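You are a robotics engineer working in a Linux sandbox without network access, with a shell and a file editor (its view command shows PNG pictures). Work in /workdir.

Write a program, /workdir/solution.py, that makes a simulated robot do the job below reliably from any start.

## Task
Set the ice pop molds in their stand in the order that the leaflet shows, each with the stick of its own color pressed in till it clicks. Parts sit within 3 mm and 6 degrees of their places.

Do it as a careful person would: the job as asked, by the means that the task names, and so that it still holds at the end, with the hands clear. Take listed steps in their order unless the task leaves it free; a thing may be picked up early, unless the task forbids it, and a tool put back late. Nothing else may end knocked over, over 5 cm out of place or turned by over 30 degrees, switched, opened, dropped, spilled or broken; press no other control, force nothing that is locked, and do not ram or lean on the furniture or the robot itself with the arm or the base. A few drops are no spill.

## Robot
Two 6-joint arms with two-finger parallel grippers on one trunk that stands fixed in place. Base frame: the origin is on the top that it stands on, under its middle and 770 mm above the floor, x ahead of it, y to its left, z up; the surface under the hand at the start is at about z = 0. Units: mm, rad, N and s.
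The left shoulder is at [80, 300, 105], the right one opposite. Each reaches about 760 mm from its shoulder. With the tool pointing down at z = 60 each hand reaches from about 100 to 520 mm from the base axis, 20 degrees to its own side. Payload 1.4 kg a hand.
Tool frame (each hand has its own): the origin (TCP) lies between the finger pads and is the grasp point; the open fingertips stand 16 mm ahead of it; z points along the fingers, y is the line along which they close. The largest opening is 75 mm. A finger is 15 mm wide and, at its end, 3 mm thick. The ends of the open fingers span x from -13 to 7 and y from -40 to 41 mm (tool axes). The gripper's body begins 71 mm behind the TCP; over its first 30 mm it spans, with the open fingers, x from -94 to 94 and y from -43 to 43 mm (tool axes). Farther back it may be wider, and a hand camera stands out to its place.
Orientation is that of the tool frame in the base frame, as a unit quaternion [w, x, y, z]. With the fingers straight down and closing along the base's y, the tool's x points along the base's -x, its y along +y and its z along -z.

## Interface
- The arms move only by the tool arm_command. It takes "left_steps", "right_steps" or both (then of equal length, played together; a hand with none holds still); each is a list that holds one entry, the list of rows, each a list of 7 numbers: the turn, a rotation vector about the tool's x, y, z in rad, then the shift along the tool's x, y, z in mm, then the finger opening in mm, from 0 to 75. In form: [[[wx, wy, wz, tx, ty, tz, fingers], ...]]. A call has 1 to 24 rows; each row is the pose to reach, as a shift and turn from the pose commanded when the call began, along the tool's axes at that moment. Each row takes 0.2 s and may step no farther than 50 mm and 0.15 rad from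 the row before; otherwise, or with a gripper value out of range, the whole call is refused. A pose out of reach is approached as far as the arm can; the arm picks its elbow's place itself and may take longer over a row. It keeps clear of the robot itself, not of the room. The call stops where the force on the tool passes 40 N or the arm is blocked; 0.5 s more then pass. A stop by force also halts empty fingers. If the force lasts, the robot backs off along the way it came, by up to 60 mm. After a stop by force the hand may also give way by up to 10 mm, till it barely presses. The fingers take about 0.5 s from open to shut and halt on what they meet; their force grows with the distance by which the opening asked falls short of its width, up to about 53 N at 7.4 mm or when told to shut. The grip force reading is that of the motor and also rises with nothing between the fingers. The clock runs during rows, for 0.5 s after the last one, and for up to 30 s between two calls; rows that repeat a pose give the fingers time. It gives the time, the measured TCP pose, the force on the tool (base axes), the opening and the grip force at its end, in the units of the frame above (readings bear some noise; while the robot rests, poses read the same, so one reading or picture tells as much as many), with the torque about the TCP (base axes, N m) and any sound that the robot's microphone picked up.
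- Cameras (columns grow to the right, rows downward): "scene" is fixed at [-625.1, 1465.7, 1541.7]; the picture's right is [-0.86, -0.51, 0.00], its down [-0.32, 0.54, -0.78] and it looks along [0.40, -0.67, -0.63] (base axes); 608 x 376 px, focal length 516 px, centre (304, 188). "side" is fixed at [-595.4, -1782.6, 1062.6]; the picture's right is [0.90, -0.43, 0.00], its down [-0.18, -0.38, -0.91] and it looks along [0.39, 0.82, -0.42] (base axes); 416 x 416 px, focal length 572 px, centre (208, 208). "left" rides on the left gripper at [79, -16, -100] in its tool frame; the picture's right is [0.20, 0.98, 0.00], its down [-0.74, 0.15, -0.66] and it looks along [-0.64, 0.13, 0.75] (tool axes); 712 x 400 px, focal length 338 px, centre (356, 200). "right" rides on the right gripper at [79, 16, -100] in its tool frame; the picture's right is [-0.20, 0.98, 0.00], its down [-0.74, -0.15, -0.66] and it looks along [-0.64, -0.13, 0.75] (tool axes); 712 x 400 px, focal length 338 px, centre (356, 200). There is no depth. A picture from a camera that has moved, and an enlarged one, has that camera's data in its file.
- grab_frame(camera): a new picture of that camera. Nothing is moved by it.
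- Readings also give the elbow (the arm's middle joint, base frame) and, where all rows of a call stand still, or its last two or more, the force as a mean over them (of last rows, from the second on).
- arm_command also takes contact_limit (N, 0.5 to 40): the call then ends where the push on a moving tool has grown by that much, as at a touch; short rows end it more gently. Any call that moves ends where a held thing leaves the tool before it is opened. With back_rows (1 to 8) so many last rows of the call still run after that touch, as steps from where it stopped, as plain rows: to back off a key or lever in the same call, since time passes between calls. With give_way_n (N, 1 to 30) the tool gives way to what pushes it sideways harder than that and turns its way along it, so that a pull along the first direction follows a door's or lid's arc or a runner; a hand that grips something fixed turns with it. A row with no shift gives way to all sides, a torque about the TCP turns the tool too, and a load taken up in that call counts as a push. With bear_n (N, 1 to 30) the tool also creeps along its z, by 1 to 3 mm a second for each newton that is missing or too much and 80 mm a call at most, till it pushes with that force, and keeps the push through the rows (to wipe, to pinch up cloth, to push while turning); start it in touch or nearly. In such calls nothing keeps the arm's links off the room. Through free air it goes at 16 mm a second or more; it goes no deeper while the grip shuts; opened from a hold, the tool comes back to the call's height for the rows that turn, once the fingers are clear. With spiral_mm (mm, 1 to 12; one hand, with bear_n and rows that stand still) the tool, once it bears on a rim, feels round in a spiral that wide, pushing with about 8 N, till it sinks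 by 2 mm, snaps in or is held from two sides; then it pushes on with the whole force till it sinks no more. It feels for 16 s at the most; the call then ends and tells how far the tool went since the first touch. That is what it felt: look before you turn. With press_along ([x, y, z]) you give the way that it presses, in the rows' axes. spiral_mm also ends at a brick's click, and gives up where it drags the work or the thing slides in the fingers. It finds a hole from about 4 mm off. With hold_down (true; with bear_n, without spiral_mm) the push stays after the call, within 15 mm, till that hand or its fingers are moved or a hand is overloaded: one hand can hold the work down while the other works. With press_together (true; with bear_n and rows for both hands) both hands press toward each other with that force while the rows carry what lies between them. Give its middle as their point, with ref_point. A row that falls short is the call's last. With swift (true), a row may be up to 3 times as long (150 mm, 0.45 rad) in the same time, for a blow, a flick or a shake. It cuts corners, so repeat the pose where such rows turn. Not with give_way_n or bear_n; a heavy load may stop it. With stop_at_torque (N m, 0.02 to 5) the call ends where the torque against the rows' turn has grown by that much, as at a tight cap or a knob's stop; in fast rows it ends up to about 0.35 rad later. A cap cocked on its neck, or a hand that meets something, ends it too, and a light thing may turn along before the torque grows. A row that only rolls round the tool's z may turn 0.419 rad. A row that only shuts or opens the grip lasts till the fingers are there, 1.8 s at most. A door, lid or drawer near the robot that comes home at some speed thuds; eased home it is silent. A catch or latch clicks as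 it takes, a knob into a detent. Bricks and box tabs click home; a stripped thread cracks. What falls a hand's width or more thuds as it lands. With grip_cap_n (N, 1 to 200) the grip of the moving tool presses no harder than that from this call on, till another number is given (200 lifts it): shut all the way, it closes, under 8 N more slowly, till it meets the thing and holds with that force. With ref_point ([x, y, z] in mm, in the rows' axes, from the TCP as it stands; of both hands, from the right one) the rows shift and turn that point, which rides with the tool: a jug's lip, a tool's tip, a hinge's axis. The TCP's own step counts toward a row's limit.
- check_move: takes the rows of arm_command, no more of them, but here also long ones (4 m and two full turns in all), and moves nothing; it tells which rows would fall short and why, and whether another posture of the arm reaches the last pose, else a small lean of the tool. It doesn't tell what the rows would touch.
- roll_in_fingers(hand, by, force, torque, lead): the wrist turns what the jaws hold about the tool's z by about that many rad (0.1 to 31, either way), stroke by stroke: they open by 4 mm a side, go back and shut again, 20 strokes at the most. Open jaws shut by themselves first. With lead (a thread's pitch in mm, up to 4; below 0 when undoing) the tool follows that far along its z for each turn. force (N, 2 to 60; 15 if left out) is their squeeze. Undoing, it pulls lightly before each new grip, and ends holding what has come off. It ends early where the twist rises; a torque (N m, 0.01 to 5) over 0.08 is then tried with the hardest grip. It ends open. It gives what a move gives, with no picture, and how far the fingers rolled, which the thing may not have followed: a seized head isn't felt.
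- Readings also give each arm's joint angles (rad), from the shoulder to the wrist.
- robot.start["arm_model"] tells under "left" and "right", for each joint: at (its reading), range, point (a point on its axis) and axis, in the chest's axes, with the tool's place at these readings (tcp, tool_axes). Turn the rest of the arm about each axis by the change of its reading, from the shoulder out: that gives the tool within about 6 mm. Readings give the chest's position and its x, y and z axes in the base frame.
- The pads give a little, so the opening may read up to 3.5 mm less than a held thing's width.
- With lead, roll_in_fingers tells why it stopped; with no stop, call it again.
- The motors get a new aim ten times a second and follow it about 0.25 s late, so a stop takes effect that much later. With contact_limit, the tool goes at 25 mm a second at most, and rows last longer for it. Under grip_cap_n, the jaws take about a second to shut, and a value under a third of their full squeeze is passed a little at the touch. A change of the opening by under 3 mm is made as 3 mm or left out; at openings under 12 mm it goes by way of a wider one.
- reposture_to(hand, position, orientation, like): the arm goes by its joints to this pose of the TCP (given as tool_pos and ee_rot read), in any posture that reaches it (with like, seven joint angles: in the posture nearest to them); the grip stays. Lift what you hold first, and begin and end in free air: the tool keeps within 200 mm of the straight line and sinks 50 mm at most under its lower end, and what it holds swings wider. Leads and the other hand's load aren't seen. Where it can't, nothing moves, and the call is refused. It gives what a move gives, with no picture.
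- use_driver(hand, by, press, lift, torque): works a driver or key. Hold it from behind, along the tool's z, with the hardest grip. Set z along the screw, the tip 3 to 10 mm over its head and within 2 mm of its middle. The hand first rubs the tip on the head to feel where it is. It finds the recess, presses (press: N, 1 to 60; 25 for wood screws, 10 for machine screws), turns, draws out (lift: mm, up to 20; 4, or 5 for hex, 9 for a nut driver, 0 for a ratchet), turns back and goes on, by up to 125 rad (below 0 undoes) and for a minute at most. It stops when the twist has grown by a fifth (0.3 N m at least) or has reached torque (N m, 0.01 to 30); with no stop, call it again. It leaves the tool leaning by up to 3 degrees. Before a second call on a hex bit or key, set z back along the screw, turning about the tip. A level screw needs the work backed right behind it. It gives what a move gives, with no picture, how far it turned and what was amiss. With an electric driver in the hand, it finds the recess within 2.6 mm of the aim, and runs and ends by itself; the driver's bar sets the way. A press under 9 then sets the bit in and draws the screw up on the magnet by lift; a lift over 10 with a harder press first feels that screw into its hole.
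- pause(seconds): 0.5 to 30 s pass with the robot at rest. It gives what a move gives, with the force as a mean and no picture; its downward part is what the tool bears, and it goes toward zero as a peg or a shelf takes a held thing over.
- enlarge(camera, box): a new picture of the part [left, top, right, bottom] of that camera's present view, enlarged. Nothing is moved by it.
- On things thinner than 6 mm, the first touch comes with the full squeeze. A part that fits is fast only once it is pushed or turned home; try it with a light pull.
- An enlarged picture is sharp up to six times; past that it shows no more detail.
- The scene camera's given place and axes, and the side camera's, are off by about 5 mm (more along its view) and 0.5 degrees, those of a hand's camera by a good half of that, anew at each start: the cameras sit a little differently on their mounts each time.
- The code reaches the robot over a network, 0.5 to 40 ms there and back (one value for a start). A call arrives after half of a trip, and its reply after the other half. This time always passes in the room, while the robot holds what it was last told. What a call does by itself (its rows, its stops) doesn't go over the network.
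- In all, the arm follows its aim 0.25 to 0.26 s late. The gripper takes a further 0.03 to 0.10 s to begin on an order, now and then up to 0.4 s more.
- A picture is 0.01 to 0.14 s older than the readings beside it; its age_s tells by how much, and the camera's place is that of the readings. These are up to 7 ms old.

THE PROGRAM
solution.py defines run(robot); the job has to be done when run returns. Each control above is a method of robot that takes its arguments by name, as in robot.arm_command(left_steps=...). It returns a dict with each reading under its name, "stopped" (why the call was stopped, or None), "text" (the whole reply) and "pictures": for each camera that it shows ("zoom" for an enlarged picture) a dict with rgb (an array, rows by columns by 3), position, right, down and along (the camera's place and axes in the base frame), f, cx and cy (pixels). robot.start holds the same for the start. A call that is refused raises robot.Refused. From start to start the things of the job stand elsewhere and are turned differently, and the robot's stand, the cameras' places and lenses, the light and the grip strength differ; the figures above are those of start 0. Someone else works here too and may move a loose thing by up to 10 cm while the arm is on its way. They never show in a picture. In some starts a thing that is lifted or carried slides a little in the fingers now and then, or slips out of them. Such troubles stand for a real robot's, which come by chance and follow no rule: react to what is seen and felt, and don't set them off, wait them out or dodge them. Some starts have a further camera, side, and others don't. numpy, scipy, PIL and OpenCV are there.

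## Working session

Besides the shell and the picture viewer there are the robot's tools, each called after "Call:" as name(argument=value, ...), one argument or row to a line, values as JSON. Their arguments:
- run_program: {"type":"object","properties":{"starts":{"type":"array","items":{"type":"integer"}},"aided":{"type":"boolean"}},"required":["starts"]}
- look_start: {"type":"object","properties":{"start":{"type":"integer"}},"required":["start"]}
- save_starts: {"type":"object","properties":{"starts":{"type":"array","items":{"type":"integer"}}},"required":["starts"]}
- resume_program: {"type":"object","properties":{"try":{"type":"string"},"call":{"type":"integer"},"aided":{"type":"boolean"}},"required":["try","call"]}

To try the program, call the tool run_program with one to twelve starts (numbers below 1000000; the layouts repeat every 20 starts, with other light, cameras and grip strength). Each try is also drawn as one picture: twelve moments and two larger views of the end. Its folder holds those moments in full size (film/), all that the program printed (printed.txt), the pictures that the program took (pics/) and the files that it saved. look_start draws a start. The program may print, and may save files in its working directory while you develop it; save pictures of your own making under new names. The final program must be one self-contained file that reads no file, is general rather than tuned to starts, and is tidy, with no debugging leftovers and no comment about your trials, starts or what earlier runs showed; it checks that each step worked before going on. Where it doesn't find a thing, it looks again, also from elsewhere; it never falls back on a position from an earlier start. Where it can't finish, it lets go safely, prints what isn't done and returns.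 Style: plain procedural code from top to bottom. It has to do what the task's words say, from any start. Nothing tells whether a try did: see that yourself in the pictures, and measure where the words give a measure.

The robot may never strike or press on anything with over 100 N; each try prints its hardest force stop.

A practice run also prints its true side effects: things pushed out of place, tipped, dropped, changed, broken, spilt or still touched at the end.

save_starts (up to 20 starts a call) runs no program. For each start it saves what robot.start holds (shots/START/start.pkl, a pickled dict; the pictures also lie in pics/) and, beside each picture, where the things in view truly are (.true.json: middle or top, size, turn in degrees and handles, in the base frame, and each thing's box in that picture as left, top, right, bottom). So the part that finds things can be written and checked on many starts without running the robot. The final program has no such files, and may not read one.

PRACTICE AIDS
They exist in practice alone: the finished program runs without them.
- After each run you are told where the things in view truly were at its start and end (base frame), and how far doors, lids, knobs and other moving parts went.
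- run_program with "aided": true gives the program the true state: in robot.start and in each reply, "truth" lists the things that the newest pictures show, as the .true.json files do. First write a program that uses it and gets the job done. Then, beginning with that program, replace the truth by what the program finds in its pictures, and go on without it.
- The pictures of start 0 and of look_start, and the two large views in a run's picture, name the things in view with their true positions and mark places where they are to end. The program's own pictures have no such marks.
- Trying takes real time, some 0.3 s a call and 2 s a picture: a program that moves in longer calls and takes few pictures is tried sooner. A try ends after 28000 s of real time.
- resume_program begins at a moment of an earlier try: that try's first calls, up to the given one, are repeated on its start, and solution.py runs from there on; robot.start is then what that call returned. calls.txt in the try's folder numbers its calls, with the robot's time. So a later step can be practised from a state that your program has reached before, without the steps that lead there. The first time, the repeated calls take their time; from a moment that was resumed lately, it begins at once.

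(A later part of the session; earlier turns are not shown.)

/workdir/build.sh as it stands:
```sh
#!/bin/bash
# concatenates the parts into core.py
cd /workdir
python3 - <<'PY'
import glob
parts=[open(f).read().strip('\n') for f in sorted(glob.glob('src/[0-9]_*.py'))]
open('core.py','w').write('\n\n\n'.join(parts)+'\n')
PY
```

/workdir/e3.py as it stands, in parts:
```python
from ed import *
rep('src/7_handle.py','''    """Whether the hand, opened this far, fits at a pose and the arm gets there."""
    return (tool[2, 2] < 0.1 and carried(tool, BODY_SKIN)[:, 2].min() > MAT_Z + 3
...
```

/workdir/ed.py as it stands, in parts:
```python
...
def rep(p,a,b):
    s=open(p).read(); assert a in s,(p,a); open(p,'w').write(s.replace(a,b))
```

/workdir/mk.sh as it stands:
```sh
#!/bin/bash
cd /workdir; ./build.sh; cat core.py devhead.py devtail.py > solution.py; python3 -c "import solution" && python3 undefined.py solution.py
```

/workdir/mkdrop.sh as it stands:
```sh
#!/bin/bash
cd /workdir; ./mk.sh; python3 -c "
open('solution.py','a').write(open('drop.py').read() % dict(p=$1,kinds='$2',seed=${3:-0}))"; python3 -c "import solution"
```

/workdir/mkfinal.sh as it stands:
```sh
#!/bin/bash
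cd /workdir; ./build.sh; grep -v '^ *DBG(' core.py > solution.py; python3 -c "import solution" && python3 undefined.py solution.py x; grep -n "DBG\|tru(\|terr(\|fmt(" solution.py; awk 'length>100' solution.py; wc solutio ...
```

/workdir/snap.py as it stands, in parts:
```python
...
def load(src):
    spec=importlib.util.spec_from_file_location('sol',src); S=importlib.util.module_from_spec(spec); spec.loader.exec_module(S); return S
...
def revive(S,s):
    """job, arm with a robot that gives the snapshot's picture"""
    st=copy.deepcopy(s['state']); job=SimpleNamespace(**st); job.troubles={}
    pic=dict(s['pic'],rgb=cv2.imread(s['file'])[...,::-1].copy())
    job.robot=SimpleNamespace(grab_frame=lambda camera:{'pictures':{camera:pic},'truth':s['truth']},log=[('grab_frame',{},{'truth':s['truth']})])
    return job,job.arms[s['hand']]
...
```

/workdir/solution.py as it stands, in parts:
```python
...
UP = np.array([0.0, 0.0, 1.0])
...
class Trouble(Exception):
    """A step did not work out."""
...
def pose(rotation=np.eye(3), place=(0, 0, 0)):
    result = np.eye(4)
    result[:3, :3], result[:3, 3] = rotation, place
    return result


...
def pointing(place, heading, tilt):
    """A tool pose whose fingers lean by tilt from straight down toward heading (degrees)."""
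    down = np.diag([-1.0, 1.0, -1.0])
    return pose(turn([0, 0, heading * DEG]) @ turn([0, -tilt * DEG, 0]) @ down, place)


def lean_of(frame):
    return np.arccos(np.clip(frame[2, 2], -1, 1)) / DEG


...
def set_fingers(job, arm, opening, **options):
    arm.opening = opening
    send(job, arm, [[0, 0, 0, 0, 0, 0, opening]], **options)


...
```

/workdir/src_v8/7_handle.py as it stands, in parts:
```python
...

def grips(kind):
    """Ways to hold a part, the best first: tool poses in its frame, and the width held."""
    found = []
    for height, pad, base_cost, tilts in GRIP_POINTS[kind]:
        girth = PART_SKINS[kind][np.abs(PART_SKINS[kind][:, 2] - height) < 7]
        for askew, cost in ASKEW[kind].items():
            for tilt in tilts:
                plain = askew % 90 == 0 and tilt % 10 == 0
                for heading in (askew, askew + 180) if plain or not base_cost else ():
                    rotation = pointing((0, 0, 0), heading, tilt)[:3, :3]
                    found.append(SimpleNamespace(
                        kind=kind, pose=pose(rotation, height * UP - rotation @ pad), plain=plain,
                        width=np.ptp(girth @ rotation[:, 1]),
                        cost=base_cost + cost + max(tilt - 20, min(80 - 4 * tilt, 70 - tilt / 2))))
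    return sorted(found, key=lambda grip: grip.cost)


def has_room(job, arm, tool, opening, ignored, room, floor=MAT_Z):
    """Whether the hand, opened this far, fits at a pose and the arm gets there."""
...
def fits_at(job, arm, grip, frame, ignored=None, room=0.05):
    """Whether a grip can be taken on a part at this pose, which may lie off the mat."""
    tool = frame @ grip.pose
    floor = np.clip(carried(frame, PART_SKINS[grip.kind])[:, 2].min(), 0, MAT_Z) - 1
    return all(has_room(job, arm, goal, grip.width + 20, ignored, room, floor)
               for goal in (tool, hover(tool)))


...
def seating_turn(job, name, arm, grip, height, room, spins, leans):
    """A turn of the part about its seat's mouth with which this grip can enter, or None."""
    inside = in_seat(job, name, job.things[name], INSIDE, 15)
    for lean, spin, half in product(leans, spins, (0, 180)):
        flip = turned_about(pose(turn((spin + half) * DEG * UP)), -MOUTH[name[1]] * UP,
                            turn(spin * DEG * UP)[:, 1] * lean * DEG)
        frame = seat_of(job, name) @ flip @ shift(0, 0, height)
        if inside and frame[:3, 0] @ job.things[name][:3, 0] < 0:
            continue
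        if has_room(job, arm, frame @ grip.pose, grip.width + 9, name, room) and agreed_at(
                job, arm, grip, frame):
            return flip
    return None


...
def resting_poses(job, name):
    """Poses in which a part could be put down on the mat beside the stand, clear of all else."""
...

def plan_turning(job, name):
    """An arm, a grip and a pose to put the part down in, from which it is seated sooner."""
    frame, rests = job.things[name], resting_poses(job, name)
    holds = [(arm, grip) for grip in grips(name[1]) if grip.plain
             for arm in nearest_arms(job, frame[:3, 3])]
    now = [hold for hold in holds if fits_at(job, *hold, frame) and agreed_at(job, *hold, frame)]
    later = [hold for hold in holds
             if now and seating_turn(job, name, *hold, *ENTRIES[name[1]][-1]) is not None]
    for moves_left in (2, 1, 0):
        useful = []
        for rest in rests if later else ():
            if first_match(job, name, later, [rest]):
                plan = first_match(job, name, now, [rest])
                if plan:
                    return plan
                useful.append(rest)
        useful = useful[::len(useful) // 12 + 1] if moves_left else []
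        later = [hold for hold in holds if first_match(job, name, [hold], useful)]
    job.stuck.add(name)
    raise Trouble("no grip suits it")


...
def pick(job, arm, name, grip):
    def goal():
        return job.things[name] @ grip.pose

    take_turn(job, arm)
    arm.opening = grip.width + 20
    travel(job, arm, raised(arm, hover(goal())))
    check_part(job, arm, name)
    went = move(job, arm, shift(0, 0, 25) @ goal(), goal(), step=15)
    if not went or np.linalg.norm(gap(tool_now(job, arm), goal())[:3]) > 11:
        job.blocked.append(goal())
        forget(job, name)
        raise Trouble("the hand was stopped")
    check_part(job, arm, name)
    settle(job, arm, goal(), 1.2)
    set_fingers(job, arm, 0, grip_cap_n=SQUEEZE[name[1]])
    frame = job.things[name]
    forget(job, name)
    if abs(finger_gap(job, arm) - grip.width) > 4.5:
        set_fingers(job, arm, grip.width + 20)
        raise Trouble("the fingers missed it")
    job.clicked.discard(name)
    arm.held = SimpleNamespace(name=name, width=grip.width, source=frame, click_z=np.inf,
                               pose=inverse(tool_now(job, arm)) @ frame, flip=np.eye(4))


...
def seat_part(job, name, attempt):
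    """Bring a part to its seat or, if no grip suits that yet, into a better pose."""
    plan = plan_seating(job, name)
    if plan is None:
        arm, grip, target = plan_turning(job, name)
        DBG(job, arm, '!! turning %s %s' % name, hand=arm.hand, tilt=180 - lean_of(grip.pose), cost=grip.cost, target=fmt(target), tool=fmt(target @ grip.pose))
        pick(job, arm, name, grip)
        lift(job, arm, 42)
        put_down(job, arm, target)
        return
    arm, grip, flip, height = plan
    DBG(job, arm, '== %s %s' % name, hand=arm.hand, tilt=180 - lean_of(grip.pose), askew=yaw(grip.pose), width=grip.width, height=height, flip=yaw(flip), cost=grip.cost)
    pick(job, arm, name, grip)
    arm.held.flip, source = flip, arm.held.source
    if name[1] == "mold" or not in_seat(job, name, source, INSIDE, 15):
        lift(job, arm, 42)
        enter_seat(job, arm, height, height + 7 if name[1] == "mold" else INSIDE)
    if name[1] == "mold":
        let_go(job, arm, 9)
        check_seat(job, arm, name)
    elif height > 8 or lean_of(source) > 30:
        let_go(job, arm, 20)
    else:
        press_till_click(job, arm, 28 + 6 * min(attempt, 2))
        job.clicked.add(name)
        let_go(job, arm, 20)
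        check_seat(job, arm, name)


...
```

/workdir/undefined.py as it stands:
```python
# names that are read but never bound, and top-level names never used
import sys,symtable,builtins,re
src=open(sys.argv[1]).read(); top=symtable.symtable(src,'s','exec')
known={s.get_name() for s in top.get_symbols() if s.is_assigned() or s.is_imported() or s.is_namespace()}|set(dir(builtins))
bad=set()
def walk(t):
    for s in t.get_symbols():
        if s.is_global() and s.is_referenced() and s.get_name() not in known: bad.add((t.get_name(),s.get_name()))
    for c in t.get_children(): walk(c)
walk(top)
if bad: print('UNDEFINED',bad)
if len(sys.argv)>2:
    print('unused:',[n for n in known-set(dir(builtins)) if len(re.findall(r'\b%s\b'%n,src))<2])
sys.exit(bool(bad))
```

```bash
cd /workdir && python3 - <<'PY'
from ed import *
p='src/7_handle.py'
rep(p,'''def grips(kind):
    """Ways to hold a part, the best first: tool poses in its frame, and the width held."""
''','''def grips(kind, spare=20):
    """Ways to hold a part, the best first: tool poses in its frame, width held and opening."""
''')
rep(p,'''                    rotation = pointing((0, 0, 0), heading, tilt)[:3, :3]
                    found.append(SimpleNamespace(
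                        kind=kind, pose=pose(rotation, height * UP - rotation @ pad), plain=plain,
                        width=np.ptp(girth @ rotation[:, 1]),
''','''                    rotation = pointing((0, 0, 0), heading, tilt)[:3, :3]
                    width = np.ptp(girth @ rotation[:, 1])
                    found.append(SimpleNamespace(
                        kind=kind, pose=pose(rotation, height * UP - rotation @ pad), plain=plain,
                        width=width, opening=width + spare,
''')
rep(p,"has_room(job, arm, goal, grip.width + 20, ignored, room, floor)","has_room(job, arm, goal, grip.opening, ignored, room, floor)")
rep(p,"    arm.opening = grip.width + 20\n","    arm.opening = grip.opening\n")
rep(p,'''        set_fingers(job, arm, grip.width + 20)
        raise Trouble("the fingers missed it")''','''        set_fingers(job, arm, grip.opening)
        raise Trouble("the fingers missed it")''')
rep(p,'''def plan_turning(job, name):
    """An arm, a grip and a pose to put the part down in, from which it is seated sooner."""
    frame, rests = job.things[name], resting_poses(job, name)
    holds = [(arm, grip) for grip in grips(name[1]) if grip.plain
''','''def plan_turning(job, name, spare):
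    """An arm, a grip and a pose to put the part down in, from which it is seated sooner."""
    frame, rests = job.things[name], resting_poses(job, name)
    holds = [(arm, grip) for grip in grips(name[1], spare) if grip.plain
''')
rep(p,'''    job.stuck.add(name)
    raise Trouble("no grip suits it")
''','''    return None
''')
rep(p,'''        arm, grip, target = plan_turning(job, name)
''','''        plan = plan_turning(job, name, 20) or plan_turning(job, name, 10)
        if plan is None:
            job.stuck.add(name)
            raise Trouble("no grip suits it")
        arm, grip, target = plan
''')
PY
./mk.sh; cat > u8.py <<'EOF'
import sys,pickle,cv2,numpy as np,time
from snap import *
S=load(sys.argv[1]); S.DBG=lambda *a,**k:None
np.set_printoptions(precision=1,suppress=True,linewidth=200)
for run,name in (('056_start78',('pink','stick')),('056_start85',('red','stick'))):
    s=pickle.load(open(f'snaps/{run}.pkl','rb'))[-1]; job,arm=revive(S,s); f=job.things[name]
    for spare in (20,10,8):
        t=time.time(); p=S.plan_turning(job,name,spare)
        print(run,spare,p and (p[0].hand,p[1].cost,180-S.lean_of(p[1].pose),p[2][:3,3]),time.time()-t)
EOF
python3 u8.py solution.py; python3 u7.py solution.py; cat snap.py
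```

```text
056_start78 20 None 0.8737337589263916
056_start78 top [ 301.7 -189.4   32.6] x [-1.3  0.9  9.9] y [-2.6 -9.7  0.5] z [ 9.6 -2.5  1.5] tip [ 200.2 -163.1   16.9] low 9.384768702645335
 rails [array([ 317.1, -204.2,  119. ]), array([ 390.2, -207.4,  119. ]), array([ 391.6, -281.7,  119. ]), array([ 391.7, -356.4,  118.9]), array([ 234.5, -207.2,  119.1]), array([ 316.4, -357. ,  119. ]), array([ 237.3, -356.2,  119. ]), array([ 236.6, -281.8,  119.1]), array([ 318. , -280.6,  119. ]), array([ 391.2, -281.9,  118.7]), array([ 235.3, -281.7,  118.2])]
  0.9 tool 0.9 hover 12.9 noself 0.9 narrow 3.5 lr cost 390 tilt 110 askew 0 plain 1 body 62 [ 0.5 -0.2 -0.9]
  0.0 tool 0.0 hover 21.6 noself 0.0 narrow 0.0 r cost 40 tilt 60 askew 0 plain 1 body 58 [-0.4  0.1 -0.9]
  0.0 tool 0.0 hover 21.6 noself 0.0 narrow 0.0 r cost 42 tilt 55 askew 15 plain 0 body 40 [-0.4  0.3 -0.9]
  0.0 tool 0.0 hover 22.1 noself 0.0 narrow 0.0 r cost 45 tilt 65 askew 0 plain 0 body 68 [-0.3  0.  -1. ]
  0.0 tool 0.0 hover 22.6 noself 0.0 narrow 0.0 r cost 47 tilt 60 askew 15 plain 0 body 50 [-0.3  0.3 -0.9]
  0.0 tool 0.0 hover 17.3 noself 0.0 narrow 0.0 r cost 48 tilt 55 askew 25 plain 0 body 32 [-0.4  0.4 -0.8]
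  0.0 tool 0.0 hover 21.6 noself 0.0 narrow 0.0 r cost 50 tilt 70 askew 0 plain 1 body 77 [-0.2  0.  -1. ]
  0.0 tool 0.0 hover 23.4 noself 0.0 narrow 0.0 r cost 52 tilt 65 askew 15 plain 0 body 60 [-0.2  0.3 -0.9]
  0.0 tool 0.0 hover 18.7 noself 0.0 narrow 0.0 r cost 53 tilt 60 askew 25 plain 0 body 41 [-0.3  0.4 -0.9]
  0.0 tool 0.0 hover 20.6 noself 0.0 narrow 0.0 r cost 55 tilt 75 askew 0 plain 0 body 87 [-0.1 -0.  -1. ]
  0.0 tool 0.0 hover 23.9 noself 0.0 narrow 0.0 r cost 57 tilt 70 askew 15 plain 0 body 69 [-0.1  0.2 -1. ]
  0.0 tool 0.0 hover 19.6 noself 0.0 narrow 0.0 r cost 58 tilt 65 askew 25 plain 0 body 51 [-0.2  0.4 -0.9]
119
056_start85 top [ 372.8 -281.2   36.7] x [-0.3  9.2 -4. ] y [2.6 3.9 8.8] z [ 9.6 -0.8 -2.5] tip [ 270.6 -272.9   63.4] low 19.111415404393902
 rails [array([ 382.2, -214.2,  119. ]), array([ 385.4, -287.8,  119. ]), array([ 309.5, -213.2,  119. ]), array([ 381.4, -362.5,  119. ]), array([ 228.9, -211. ,  119. ]), array([ 305.3, -361.9,  119. ]), array([ 229.6, -285. ,  119. ]), array([ 229.5, -360. ,  119. ]), array([ 380.2, -288.3,  119.2]), array([ 309.5, -287.3,  118.9]), array([ 228.3, -285.5,  118.3])]
  1.7 tool 1.7 hover 21.6 noself 1.7 narrow 1.6 lr cost 580 tilt 160 askew 90 plain 1 body 16 [ 0.8 -0.2 -0.5]
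  1.2 tool 1.2 hover 26.4 noself 1.2 narrow 2.2 r cost 550 tilt 130 askew 90 plain 1 body 77 [ 0.4 -0.4 -0.8]
  1.1 tool 1.1 hover 23.1 noself 1.1 narrow 3.1 r cost 570 tilt 150 askew 90 plain 1 body 38 [ 0.7 -0.3 -0.7]
  1.1 tool 1.1 hover 28.1 noself 1.1 narrow 2.8 r cost 540 tilt 120 askew 90 plain 1 body 90 [ 0.3 -0.4 -0.9]
  0.4 tool 0.4 hover 24.8 noself 0.4 narrow 2.4 r cost 560 tilt 140 askew 90 plain 1 body 59 [ 0.6 -0.3 -0.8]
  0.0 tool 0.0 hover 10.9 noself 0.2 narrow 0.8 r cost 440 tilt 120 askew 90 plain 1 body 77 [ 0.3 -0.4 -0.9]
  0.0 tool 0.0 hover 7.5 noself 0.0 narrow 0.0 r cost 82 tilt 95 askew -15 plain 0 body 30 [-0.   0.8 -0.6]
  0.0 tool 0.0 hover 4.0 noself 0.0 narrow 0.0 r cost 85 tilt 105 askew 0 plain 0 body 16 [ 0.2  0.9 -0.5]
  0.0 tool 0.0 hover 6.7 noself 0.0 narrow 0.0 r cost 87 tilt 100 askew -15 plain 0 body 36 [ 0.1  0.8 -0.6]
  0.0 tool 0.0 hover 10.3 noself 0.0 narrow 0.0 r cost 88 tilt 95 askew -25 plain 0 body 45 [-0.1  0.7 -0.8]
  0.0 tool 0.0 hover 3.7 noself 0.0 narrow 0.0 r cost 90 tilt 110 askew 0 plain 1 body 21 [ 0.3  0.8 -0.5]
  0.0 tool 0.0 hover 6.0 noself 0.0 narrow 0.0 r cost 92 tilt 105 askew -15 plain 0 body 42 [ 0.2  0.7 -0.7]
76
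# snap.py RUN... : replay logged runs and pickle the state before every take_view-based decision
import sys,glob,pickle,cv2,importlib.util,os,copy,numpy as np
from types import SimpleNamespace
def load(src):
    spec=importlib.util.spec_from_file_location('sol',src); S=importlib.util.module_from_spec(spec); spec.loader.exec_module(S); return S
class End(BaseException): pass
def snapshot(run):
    S=load(run+'/solution.py')
    start,log=pickle.load(open(run+'/log.pkl','rb'))
    files={c:sorted((f for f in glob.glob(f'{run}/pics/*_{c}.png') if '/000_' not in f),key=lambda f:int(os.path.basename(f).split('_')[0])) for c in ('left','right','scene','side','zoom')}
    out=[]; cur={}
    class Replay:
        class Refused(Exception): pass
        def __init__(s): s.start=start; s.i=0; s.n={c:0 for c in files}
        def __getattr__(s,name):
            def call(**kw):
                if s.i>=len(log): raise End()
                n,k,r=log[s.i]; s.i+=1
                if n!=name: print('DIVERGED at',s.i,n,name); raise End()
                if isinstance(r,tuple): raise s.Refused(r[1])
                r=dict(r)
                if r.get('pictures'):
                    r['pictures']={c:dict(p) for c,p in r['pictures'].items()}
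                    for c,p in r['pictures'].items():
                        cur.update(file=files[c][s.n[c]],pic=dict(p),truth=r.get('truth'),call=s.i)
                        p['rgb']=cv2.imread(files[c][s.n[c]])[...,::-1].copy(); s.n[c]+=1
                return r
            return call
    take=S.take_view
    def take_view(job,arm):
        state=copy.deepcopy({k:v for k,v in vars(job).items() if k not in('robot','reply','troubles')})
        state['reply']={k:v for k,v in job.reply.items() if k not in('pictures','arm_model')}
        v=take(job,arm)
        f=sys._getframe(1); who=f.f_code.co_name
        if who=='look': f=f.f_back; who=f.f_code.co_name
        out.append(dict(cur,state=state,hand=arm.hand,who=who,name=f.f_locals.get('name'),run=os.path.basename(run)))
        return v
    S.take_view=take_view; S.Rec.save=lambda s:None
    os.chdir('/tmp')
    try: S.run(Replay())
    except End: pass
    os.makedirs('/workdir/snaps',exist_ok=True)
    pickle.dump(out,open('/workdir/snaps/'+os.path.basename(run)+'.pkl','wb')); print(run,len(out))
def revive(S,s):
    """job, arm with a robot that gives the snapshot's picture"""
    st=copy.deepcopy(s['state']); job=SimpleNamespace(**st); job.troubles={}
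    pic=dict(s['pic'],rgb=cv2.imread(s['file'])[...,::-1].copy())
    job.robot=SimpleNamespace(grab_frame=lambda camera:{'pictures':{camera:pic},'truth':s['truth']},log=[('grab_frame',{},{'truth':s['truth']})])
    return job,job.arms[s['hand']]
if __name__=='__main__':
    for r in sys.argv[1:]: snapshot(glob.glob(f'/workdir/runs/*{r}*')[-1])Traceback (most recent call last):
  File "/workdir/solution.py", line 1200, in robot_agrees
    return "fall short" not in job.robot.check_move(**{arm.hand + "_steps": [rows]})["text"]
                               ^^^^^^^^^^^^^^^^^^^^
AttributeError: 'types.SimpleNamespace' object has no attribute 'check_move'

During handling of the above exception, another exception occurred:

Traceback (most recent call last):
  File "/workdir/u8.py", line 8, in <module>
    t=time.time(); p=S.plan_turning(job,name,spare)
                     ~~~~~~~~~~~~~~^^^^^^^^^^^^^^^^
  File "/workdir/solution.py", line 1579, in plan_turning
    now = [hold for hold in holds if fits_at(job, *hold, frame) and agreed_at(job, *hold, frame)]
                                                                    ~~~~~~~~~^^^^^^^^^^^^^^^^^^^
  File "/workdir/solution.py", line 1513, in agreed_at
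    return robot_agrees(job, arm, raised(arm, tool, tool[2, 3] + 90), shift(0, 0, -8) @ tool)
  File "/workdir/solution.py", line 1201, in robot_agrees
    except job.robot.Refused:
           ^^^^^^^^^^^^^^^^^
AttributeError: 'types.SimpleNamespace' object has no attribute 'Refused'
```

```bash
cd /workdir && sed -i 's/^for run,name/S.robot_agrees=lambda *a,**k:True\nfor run,name/' u8.py && python3 u8.py solution.py; grep -n "_DROP = " runs/056_start78/solution.py; cat summ.sh; ./summ.sh 056 | tail -60
```

```text
056_start78 20 None 0.848496675491333
056_start78 10 ('left', 390, np.float64(110.0), array([244.1, 199. ,  14. ])) 39.90915393829346
056_start78 8 ('left', 390, np.float64(110.0), array([244.1, 199. ,  14. ])) 39.56955146789551
056_start85 20 None 0.9577300548553467
056_start85 10 ('right', 540, np.float64(120.0), array([210.9, -29.7,  17.8])) 58.80821394920349
056_start85 8 ('right', 530, np.float64(110.0), array([210.9, -29.7,  17.8])) 57.532227993011475
2063:_DROP = dict(p=0.13, kinds='mold,stick', seed=3)
#!/bin/bash
# summary of a run folder set: troubles, snaps
for d in /workdir/runs/$1*; do echo "--- $(basename $d)"; python3 - "$d" <<'PY'
import sys,re
L=open(sys.argv[1]+'/dbg.txt').read().split('\n')
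out=[];cur=''
for l in L:
    if ' surveyed ' in l and 'missing=[]' not in l: print(l[:200])
    m=re.search(r'== (\w+) (\w+) hand=(\w)\w+ tilt=([\d.]+) askew=([-\d.]+)',l)
    if m and m[2]=='stick': cur='%s %s%.0f/%.0f'%(m[1][:3],m[3],float(m[4]),float(m[5]))
    m=re.search(r'press (\d+) (-?\d+) .*heard=\S*snap',l)
    if m: out.append(cur+':%s%s'%(m[1],'' if m[2]=='0' else '~'+m[2]))
    if '!!' in l or 'Error' in l or 'File' in l: print(l[:230])
print(' | '.join(out))
PY
done
--- 056_start78
101 t136 !! DROP green mold k=13 n=16 at=[296.8, -71.8, 208.7] truth=([161.0, -123.0, 17.0], -12.0, 85, [-8.0, 42.0])
102 t137 !! seat_part (('green', 'mold'),): Trouble('it slipped out of the fingers') stop=None truth=([161.0, -123.0, 17.0], -12.0, 85, [-8.0, 42.0])
158 t211 !! DROP teal mold k=6 n=14 at=[278.9, 235.3, 200.5] truth=([296.0, 289.0, 53.0], -91.0, 0, [9.0, 97.0])
159 t212 !! seat_part (('teal', 'mold'),): Trouble('it slipped out of the fingers') stop=None truth=([296.0, 289.0, 53.0], -91.0, 0, [9.0, 97.0])
199 t261 !! DROP blue mold k=6 n=14 at=[322.6, 140.4, 219.7] truth=([359.0, 179.0, 53.0], -90.0, 0, [9.0, 97.0])
200 t262 !! seat_part (('blue', 'mold'),): Trouble('it slipped out of the fingers') stop=None truth=([359.0, 179.0, 53.0], -90.0, 0, [9.0, 97.0])
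263 t344 !! DROP pink mold k=11 n=22 at=[310.3, 142.1, 220.8] truth=([334.0, 178.0, 53.0], -90.0, 1, [9.0, 98.0])
264 t345 !! seat_part (('pink', 'mold'),): Trouble('it slipped out of the fingers') stop=None truth=([334.0, 178.0, 53.0], -90.0, 1, [9.0, 98.0])
544 t682 !! DROP pink stick k=5 n=11 at=[239.7, -171.3, 219.4] truth=([250.0, -179.0, 24.0], -105.0, 81, [0.0, 48.0])
545 t683 !! seat_part (('pink', 'stick'),): Trouble('it slipped out of the fingers') stop=None truth=([250.0, -179.0, 24.0], -105.0, 81, [0.0, 48.0])
555 t693 !! seat_part (('pink', 'stick'),): Trouble('no grip suits it') stop=None truth=([250.0, -179.0, 24.0], -105.0, 81, [0.0, 48.0])
563 t708 !! seat_part (('pink', 'stick'),): Trouble('no grip suits it') stop=None truth=([250.0, -179.0, 24.0], -105.0, 81, [0.0, 48.0])
red r35/15:22 | ora r30/0:10 | yel r22/0:22 | gre r20/0:22 | tea r30/15:16 | pur r22/0:22
--- 056_start85
199 t248 !! DROP red stick k=6 n=21 at=[253.7, -248.8, 238.7] truth=([328.0, -275.0, 49.0], 55.0, 105, [5.0, 92.0])
200 t249 !! seat_part (('red', 'stick'),): Trouble('it slipped out of the fingers') stop=None truth=([328.0, -275.0, 49.0], 55.0, 105, [5.0, 92.0])
210 t260 !! seat_part (('red', 'stick'),): Trouble('no grip suits it') stop=None truth=([328.0, -275.0, 49.0], 55.0, 105, [5.0, 92.0])
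369 t442 !! DROP blue stick k=3 n=18 at=[303.3, -305.6, 220.6] truth=([314.0, -360.0, 66.0], -90.0, 2, [12.0, 120.0])
370 t443 !! seat_part (('blue', 'stick'),): Trouble('it slipped out of the fingers') stop=None truth=([314.0, -360.0, 66.0], -90.0, 2, [12.0, 120.0])
497 t596 !! seat_part (('red', 'stick'),): Trouble('no grip suits it') stop=None truth=([328.0, -275.0, 49.0], 55.0, 105, [5.0, 92.0])
ora r30/0:22 | gre r20/0:16 | tea r30/15:16 | blu r22/15:22 | pin r20/0:22~2
--- 056_start93
154 t188 !! seat_part (('purple', 'mold'),): Trouble('it slipped out of the fingers') stop=stopped in row 4 (left hand): the held thing left the tool; the comman truth=([237.0, 304.0, 53.0], -91.0, 0, [9.0, 97.0])
173 t210 !! seat_part (('purple', 'mold'),): Trouble('it slipped out of the fingers') stop=stopped in row 4 (left hand): the held thing left the tool; the comman truth=([237.0, 299.0, 54.0], -93.0, 4, [9.0, 100.0])
220 t262 !! DROP pink mold k=16 n=22 at=[264.8, -1.5, 223.3] truth=([349.0, 24.0, 116.0], -109.0, 89, [100.0, 131.0])
221 t262 !! seat_part (('pink', 'mold'),): Trouble('it slipped out of the fingers') stop=None truth=([349.0, 24.0, 116.0], -109.0, 89, [100.0, 131.0])
677 t283 !! turning pink mold hand=left tilt=110.00 cost=90 target=[387.6 233.1  24.2] r[ 0. 86.  0.] tool=[378.4 233.1  29.6] r[  0. 156.   0.]
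red r32/15:22 | ora r28/0:16 | yel r20/0:16 | gre r20/0:22 | tea r28/15:22 | blu r20/15:16 | pur r20/0:22
--- 056_start96
38 t64 !! DROP red mold k=5 n=9 at=[310.7, 120.9, 207.9] truth=([305.0, 243.0, 31.0], -80.0, 85, [3.0, 59.0])
39 t65 !! seat_part (('red', 'mold'),): Trouble('it slipped out of the fingers') stop=None truth=([305.0, 243.0, 31.0], -80.0, 85, [3.0, 59.0])
1154 t94 !! seat_part (('red', 'mold'),): Trouble('no grip suits it') stop=None truth=([305.0, 243.0, 31.0], -80.0, 85, [3.0, 59.0])
1342 t421 !! DROP orange stick k=4 n=17 at=[375.2, -233.2, 230.3] truth=([393.0, -286.0, 66.0], -90.0, 0, [13.0, 119.0])
1343 t422 !! seat_part (('orange', 'stick'),): Trouble('it slipped out of the fingers') stop=None truth=([393.0, -286.0, 66.0], -90.0, 0, [13.0, 119.0])
red r35/15:16 | ora r32/0:22~2 | gre r20/0:22 | tea r32/15:22~2 | blu r25/15:22 | pur r25/0:16 | pin r20/0:22
```

```bash
cd /workdir && ./mkdrop.sh 0.13 mold,stick 3
```

```text
(no output)
```

Call:
run_program(
  starts=[78,85],
  aided=true,
)

```text
start 78: the program ran to its end; ended at 914 s after 997 calls; force stops 0; side effects: none; picture: runs/057_start78/film.png
truly, at the start (base frame, mm): red ice pop mold middle [315.0, 230.0, 53.0], turned -90.0 degrees; orange ice pop mold middle [237.0, 380.0, 53.0], turned -90.0 degrees; yellow ice pop mold middle [393.0, 305.0, 53.0], turned -90.0 degrees; green ice pop mold middle [237.0, 230.0, 53.0], turned -90.0 degrees; teal ice pop mold middle [315.0, 380.0, 53.0], turned -90.0 degrees; blue ice pop mold middle [393.0, 230.0, 53.0], turned -90.0 degrees; purple ice pop mold middle [237.0, 305.0, 53.0], turned -90.0 degrees; pink ice pop mold middle [393.0, 380.0, 53.0], turned -90.0 degrees; red ice pop stick middle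 [237.0, -360.0, 66.0], turned -90.0 degrees; orange ice pop stick middle [393.0, -286.0, 66.0], turned -90.0 degrees; yellow ice pop stick middle [316.0, -210.0, 66.0], turned -90.0 degrees; green ice pop stick middle [392.0, -360.0, 66.0], turned -90.0 degrees; teal ice pop stick middle [236.0, -210.0, 66.0], turned -90.0 degrees; blue ice pop stick middle [316.0, -360.0, 66.0], turned -90.0 degrees; purple ice pop stick middle [392.0, -210.0, 66.0], turned -90.0 degrees; pink ice pop stick middle [237.0, -285.0, 66.0], turned -90.0 degrees
truly, at the end (base frame, mm): red ice pop mold middle [355.0, 109.0, 61.0], turned -91.0 degrees; orange ice pop mold middle [355.0, 43.0, 61.0], turned -88.0 degrees; yellow ice pop mold middle [355.0, -24.0, 61.0], turned -90.0 degrees; green ice pop mold middle [355.0, -89.0, 61.0], turned 89.0 degrees; teal ice pop mold middle [294.0, 108.0, 61.0], turned 90.0 degrees; blue ice pop mold middle [302.0, 187.0, 21.0], turned -98.0 degrees; purple ice pop mold middle [296.0, -24.0, 61.0], turned -90.0 degrees; pink ice pop mold middle [296.0, -89.0, 61.0], turned 91.0 degrees; red ice pop stick middle [355.0, 110.0, 97.0], turned -91.0 degrees; orange ice pop stick middle [355.0, 42.0, 97.0], turned -87.0 degrees; yellow ice pop stick middle [355.0, -24.0, 96.0], turned -90.0 degrees; green ice pop stick middle [355.0, -89.0, 96.0], turned -91.0 degrees; teal ice pop stick middle [294.0, 108.0, 96.0], turned -90.0 degrees; blue ice pop stick middle [316.0, -360.0, 66.0], turned -90.0 degrees; purple ice pop stick middle [296.0, -25.0, 97.0], turned -89.0 degrees; pink ice pop stick middle [296.0, -89.0, 96.0], turned -90.0 degrees
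Not done: the blue mold: no grip suits it.
Not done: the blue stick.

start 85: the program ran to its end; ended at 787 s after 1147 calls; force stops 0; side effects: none; picture: runs/057_start85/film.png
truly, at the start (base frame, mm): red ice pop mold middle [315.0, 230.0, 53.0], turned -90.0 degrees; orange ice pop mold middle [237.0, 380.0, 53.0], turned -90.0 degrees; yellow ice pop mold middle [393.0, 305.0, 53.0], turned -90.0 degrees; green ice pop mold middle [237.0, 230.0, 53.0], turned -90.0 degrees; teal ice pop mold middle [315.0, 380.0, 53.0], turned -90.0 degrees; blue ice pop mold middle [393.0, 230.0, 53.0], turned -90.0 degrees; purple ice pop mold middle [237.0, 305.0, 53.0], turned -90.0 degrees; pink ice pop mold middle [393.0, 380.0, 53.0], turned -90.0 degrees; red ice pop stick middle [237.0, -360.0, 66.0], turned -90.0 degrees; orange ice pop stick middle [392.0, -284.0, 66.0], turned -90.0 degrees; yellow ice pop stick middle [316.0, -210.0, 66.0], turned -90.0 degrees; green ice pop stick middle [392.0, -360.0, 66.0], turned -90.0 degrees; teal ice pop stick middle [236.0, -210.0, 66.0], turned -90.0 degrees; blue ice pop stick middle [316.0, -360.0, 66.0], turned -90.0 degrees; purple ice pop stick middle [392.0, -210.0, 66.0], turned -90.0 degrees; pink ice pop stick middle [237.0, -285.0, 66.0], turned -90.0 degrees
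truly, at the end (base frame, mm): red ice pop mold middle [355.0, 109.0, 61.0], turned -91.0 degrees; orange ice pop mold middle [355.0, 42.0, 61.0], turned -90.0 degrees; yellow ice pop mold middle [355.0, -22.0, 61.0], turned -90.0 degrees; green ice pop mold middle [355.0, -89.0, 61.0], turned -90.0 degrees; teal ice pop mold middle [295.0, 110.0, 61.0], turned -90.0 degrees; blue ice pop mold middle [296.0, 43.0, 61.0], turned -91.0 degrees; purple ice pop mold middle [295.0, -24.0, 61.0], turned -90.0 degrees; pink ice pop mold middle [294.0, -89.0, 61.0], turned -90.0 degrees; red ice pop stick middle [354.0, 108.0, 97.0], turned -90.0 degrees; orange ice pop stick middle [355.0, 42.0, 96.0], turned -90.0 degrees; yellow ice pop stick middle [355.0, -23.0, 96.0], turned -90.0 degrees; green ice pop stick middle [355.0, -89.0, 96.0], turned -90.0 degrees; teal ice pop stick middle [295.0, 109.0, 97.0], turned -90.0 degrees; blue ice pop stick middle [296.0, 43.0, 96.0], turned -90.0 degrees; purple ice pop stick middle [295.0, -23.0, 96.0], turned -91.0 degrees; pink ice pop stick middle [294.0, -89.0, 96.0], turned -89.0 degrees
All molds stand in the leaflet's order, and every stick has clicked.
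```

```bash
cd /workdir && ./summ.sh 057
```

```text
--- 057_start78
95 t128 !! DROP green mold k=13 n=16 at=[296.3, -72.0, 208.8] truth=([296.0, 2.0, 115.0], -89.0, 87, [88.0, 142.0])
96 t129 !! seat_part (('green', 'mold'),): Trouble('it slipped out of the fingers') stop=None truth=([296.0, 2.0, 115.0], -89.0, 87, [88.0, 142.0])
243 t152 !! turning green mold hand=left tilt=20.00 cost=110.00 target=[214.4  61.7  97. ] r[ 0.  0. 90.] tool=[213.4  61.7  99.1] r[177.3  -0.   31.3]
297 t245 !! DROP teal mold k=6 n=14 at=[279.4, 234.3, 202.0] truth=([241.0, 240.0, 21.0], -40.0, 86, [4.0, 39.0])
298 t245 !! seat_part (('teal', 'mold'),): Trouble('it slipped out of the fingers') stop=None truth=([241.0, 240.0, 21.0], -40.0, 86, [4.0, 39.0])
352 t308 !! seat_part (('teal', 'mold'),): Trouble('it does not go in') stop=None truth=([297.0, 108.0, 158.0], 90.0, 2, [114.0, 203.0])
432 t434 !! DROP blue mold k=6 n=14 at=[321.4, 142.2, 219.3] truth=([302.0, 186.0, 21.0], -97.0, 86, [4.0, 39.0])
433 t434 !! seat_part (('blue', 'mold'),): Trouble('it slipped out of the fingers') stop=None truth=([302.0, 186.0, 21.0], -97.0, 86, [4.0, 39.0])
443 t447 !! seat_part (('blue', 'mold'),): Trouble('no grip suits it') stop=None truth=([302.0, 186.0, 21.0], -97.0, 86, [4.0, 39.0])
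476 t494 !! DROP pink mold k=11 n=22 at=[310.2, 142.4, 222.2] truth=([362.0, 262.0, 31.0], -120.0, 85, [3.0, 59.0])
477 t495 !! seat_part (('pink', 'mold'),): Trouble('it slipped out of the fingers') stop=None truth=([362.0, 262.0, 31.0], -120.0, 85, [3.0, 59.0])
685 t525 !! turning pink mold hand=left tilt=70.00 cost=80 target=[353.3 305.3  97. ] r[ 0.  0. 30.] tool=[349.7 311.4  93. ] r[ 56.8  98.4 -39.8]
727 t593 !! seat_part (('blue', 'mold'),): Trouble('no grip suits it') stop=None truth=([302.0, 187.0, 21.0], -98.0, 86, [4.0, 39.0])
766 t642 !! seat_part (('orange', 'stick'),): Trouble('something is not where it was') stop=None truth=([393.0, -285.0, 66.0], -90.0, 0, [13.0, 119.0])
994 t907 !! seat_part (('blue', 'mold'),): Trouble('no grip suits it') stop=None truth=([302.0, 187.0, 21.0], -98.0, 86, [4.0, 39.0])
ora r30/0:22~-2 | gre r20/0:16 | tea r30/15:16 | pur r22/0:28~2 | pin r20/0:22
--- 057_start85
198 t245 !! DROP red stick k=6 n=21 at=[251.0, -246.5, 238.4] truth=([281.0, -186.0, 39.0], 79.0, 114, [-7.0, 85.0])
199 t246 !! seat_part (('red', 'stick'),): Trouble('it slipped out of the fingers') stop=None truth=([281.0, -186.0, 39.0], 79.0, 114, [-7.0, 85.0])
209 t258 !! seat_part (('red', 'stick'),): Trouble('no grip suits it') stop=None truth=([281.0, -186.0, 39.0], 79.0, 114, [-7.0, 85.0])
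376 t454 !! DROP blue stick k=3 n=18 at=[305.6, -305.8, 216.9] truth=([314.0, -360.0, 66.0], -90.0, 2, [12.0, 120.0])
377 t454 !! seat_part (('blue', 'stick'),): Trouble('it slipped out of the fingers') stop=None truth=([314.0, -360.0, 66.0], -90.0, 2, [12.0, 120.0])
1070 t608 !! turning red stick hand=right tilt=70.00 cost=710 target=[195.7  89.5  17.8] r[111.  -29.7 -19.3] tool=[232.1 152.5  57.4] r[-69.7 120.7  28.1]
ora r30/0:22 | yel r22/0:22 | gre r20/0:16 | tea r30/15:16 | blu r22/15:22 | pur r22/0:22 | pin r20/0:22 | red l20/0:28
```

View /workdir/runs/057_start78/film.png

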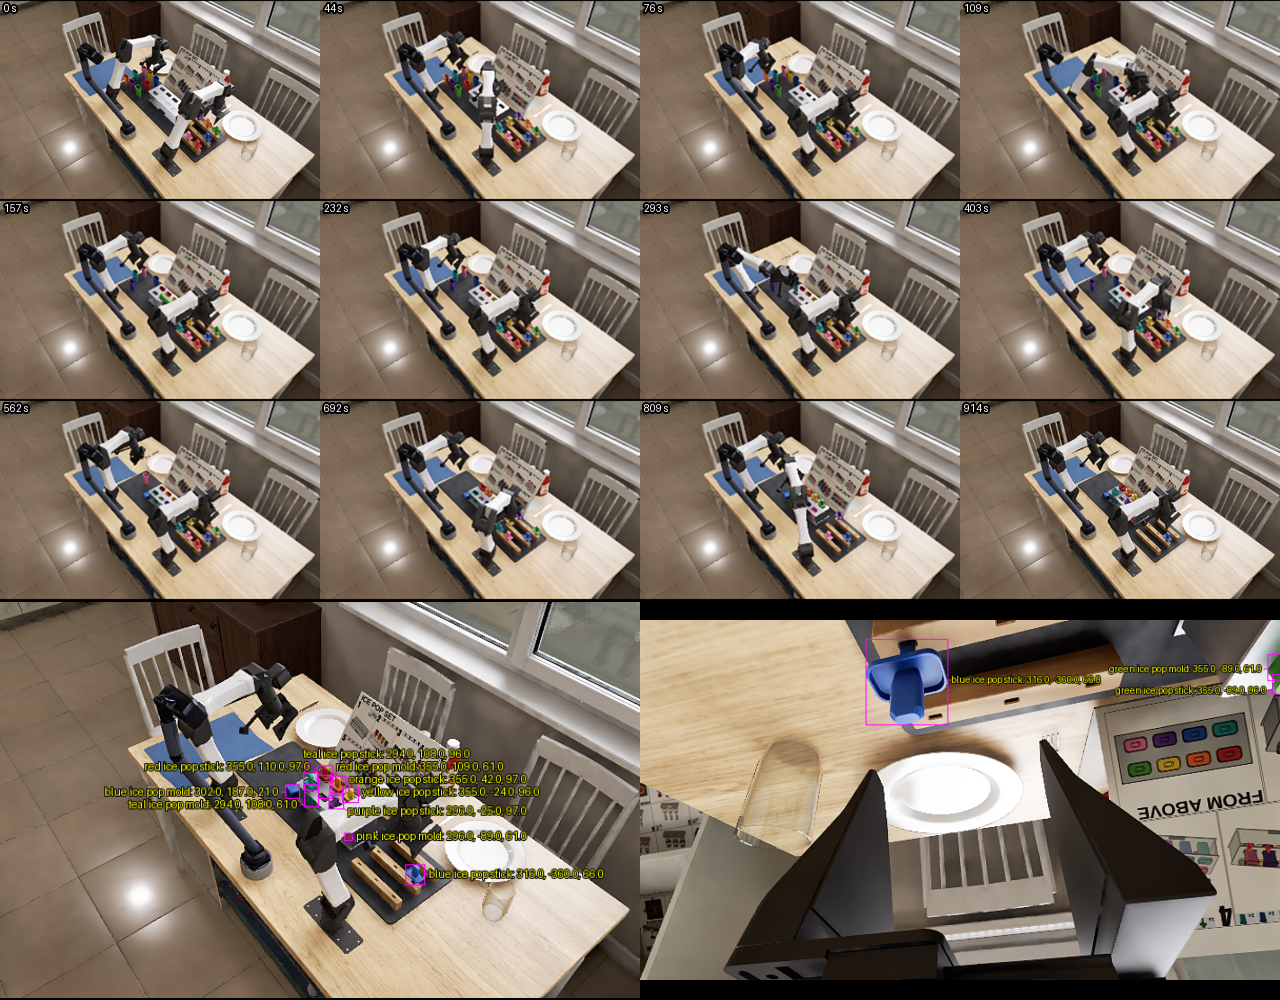

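```bash
cd /workdir && ./mkfinal.sh && cp solution.py final_v3.py && cp -r src src_v9 && grep -n "open(\|pickle\|truth\|imwrite\|print(" solution.py; grep -n "#" solution.py | grep -v "^.*# -----" | head -60
```

```text
unused: ['run']
 1984 11055 87720 solution.py
228:    """Joint readings that give this pose as read or, with errors, in truth; None if none do."""
1964:        print("Nothing is done: the stand or the leaflet's plan was not found.")
1966:        print("All molds stand in the leaflet's order, and every stick has clicked.")
1969:        print(f"Not done: the {name[0]} {name[1]}{reason}.")
20:# Each colour's lowest hue, highest hue and least saturation, at three levels of brightness.
33:# A part's frame lies in the middle of its top, y along its wide side, z up.
40:# The turns, in degrees, in which a part comes to rest on a flat top.
117:# Each part is a list of convex solids.
146:# Per arm: joint offsets, joint sag per N m, shift and turn of its foot, and of its camera.
153:# Room kept at both ends of each joint's range; an arm at full stretch is read poorly.
292:    curves = 255 * np.minimum(levels * gains ** (1 - levels ** 12), 1)  # White stays white.
578:        keep &= depths(frame, points) < -2.5  # The handle's top glares.
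755:SCALE = 3  # Shapes are matched in pictures this many times smaller.
999:# The hand with some room to spare, in the tool frame; a finger's inner face lies at y = 0.
1006:RAIL = block((-15, -40, MAT_Z - STANDING_Z["stick"]), (15, 40, -73))  # Under a standing stick.
1268:# Tool poses to look from, for the left hand: x, y, z, heading and tilt.
1271:# Further ones, for what may have fallen beside the others.
1416:# Tilts of the fingers against a part's axis.
1418:# Where on a part's axis it may be held, where that point lies between the pads, a cost, and tilts.
1426:# Turns of the fingers against the part's wide side, and their costs.
1428:# Ways into a seat, the best first: height of letting go, joint room, the part's turns and leans.
1435:INSIDE = 46  # A stick this near its seat sticks in its mold, and would lift it.
1587:STIFFNESS = np.array([80.0, 80, 80, 10, 10, 10])  # N m per rad
```

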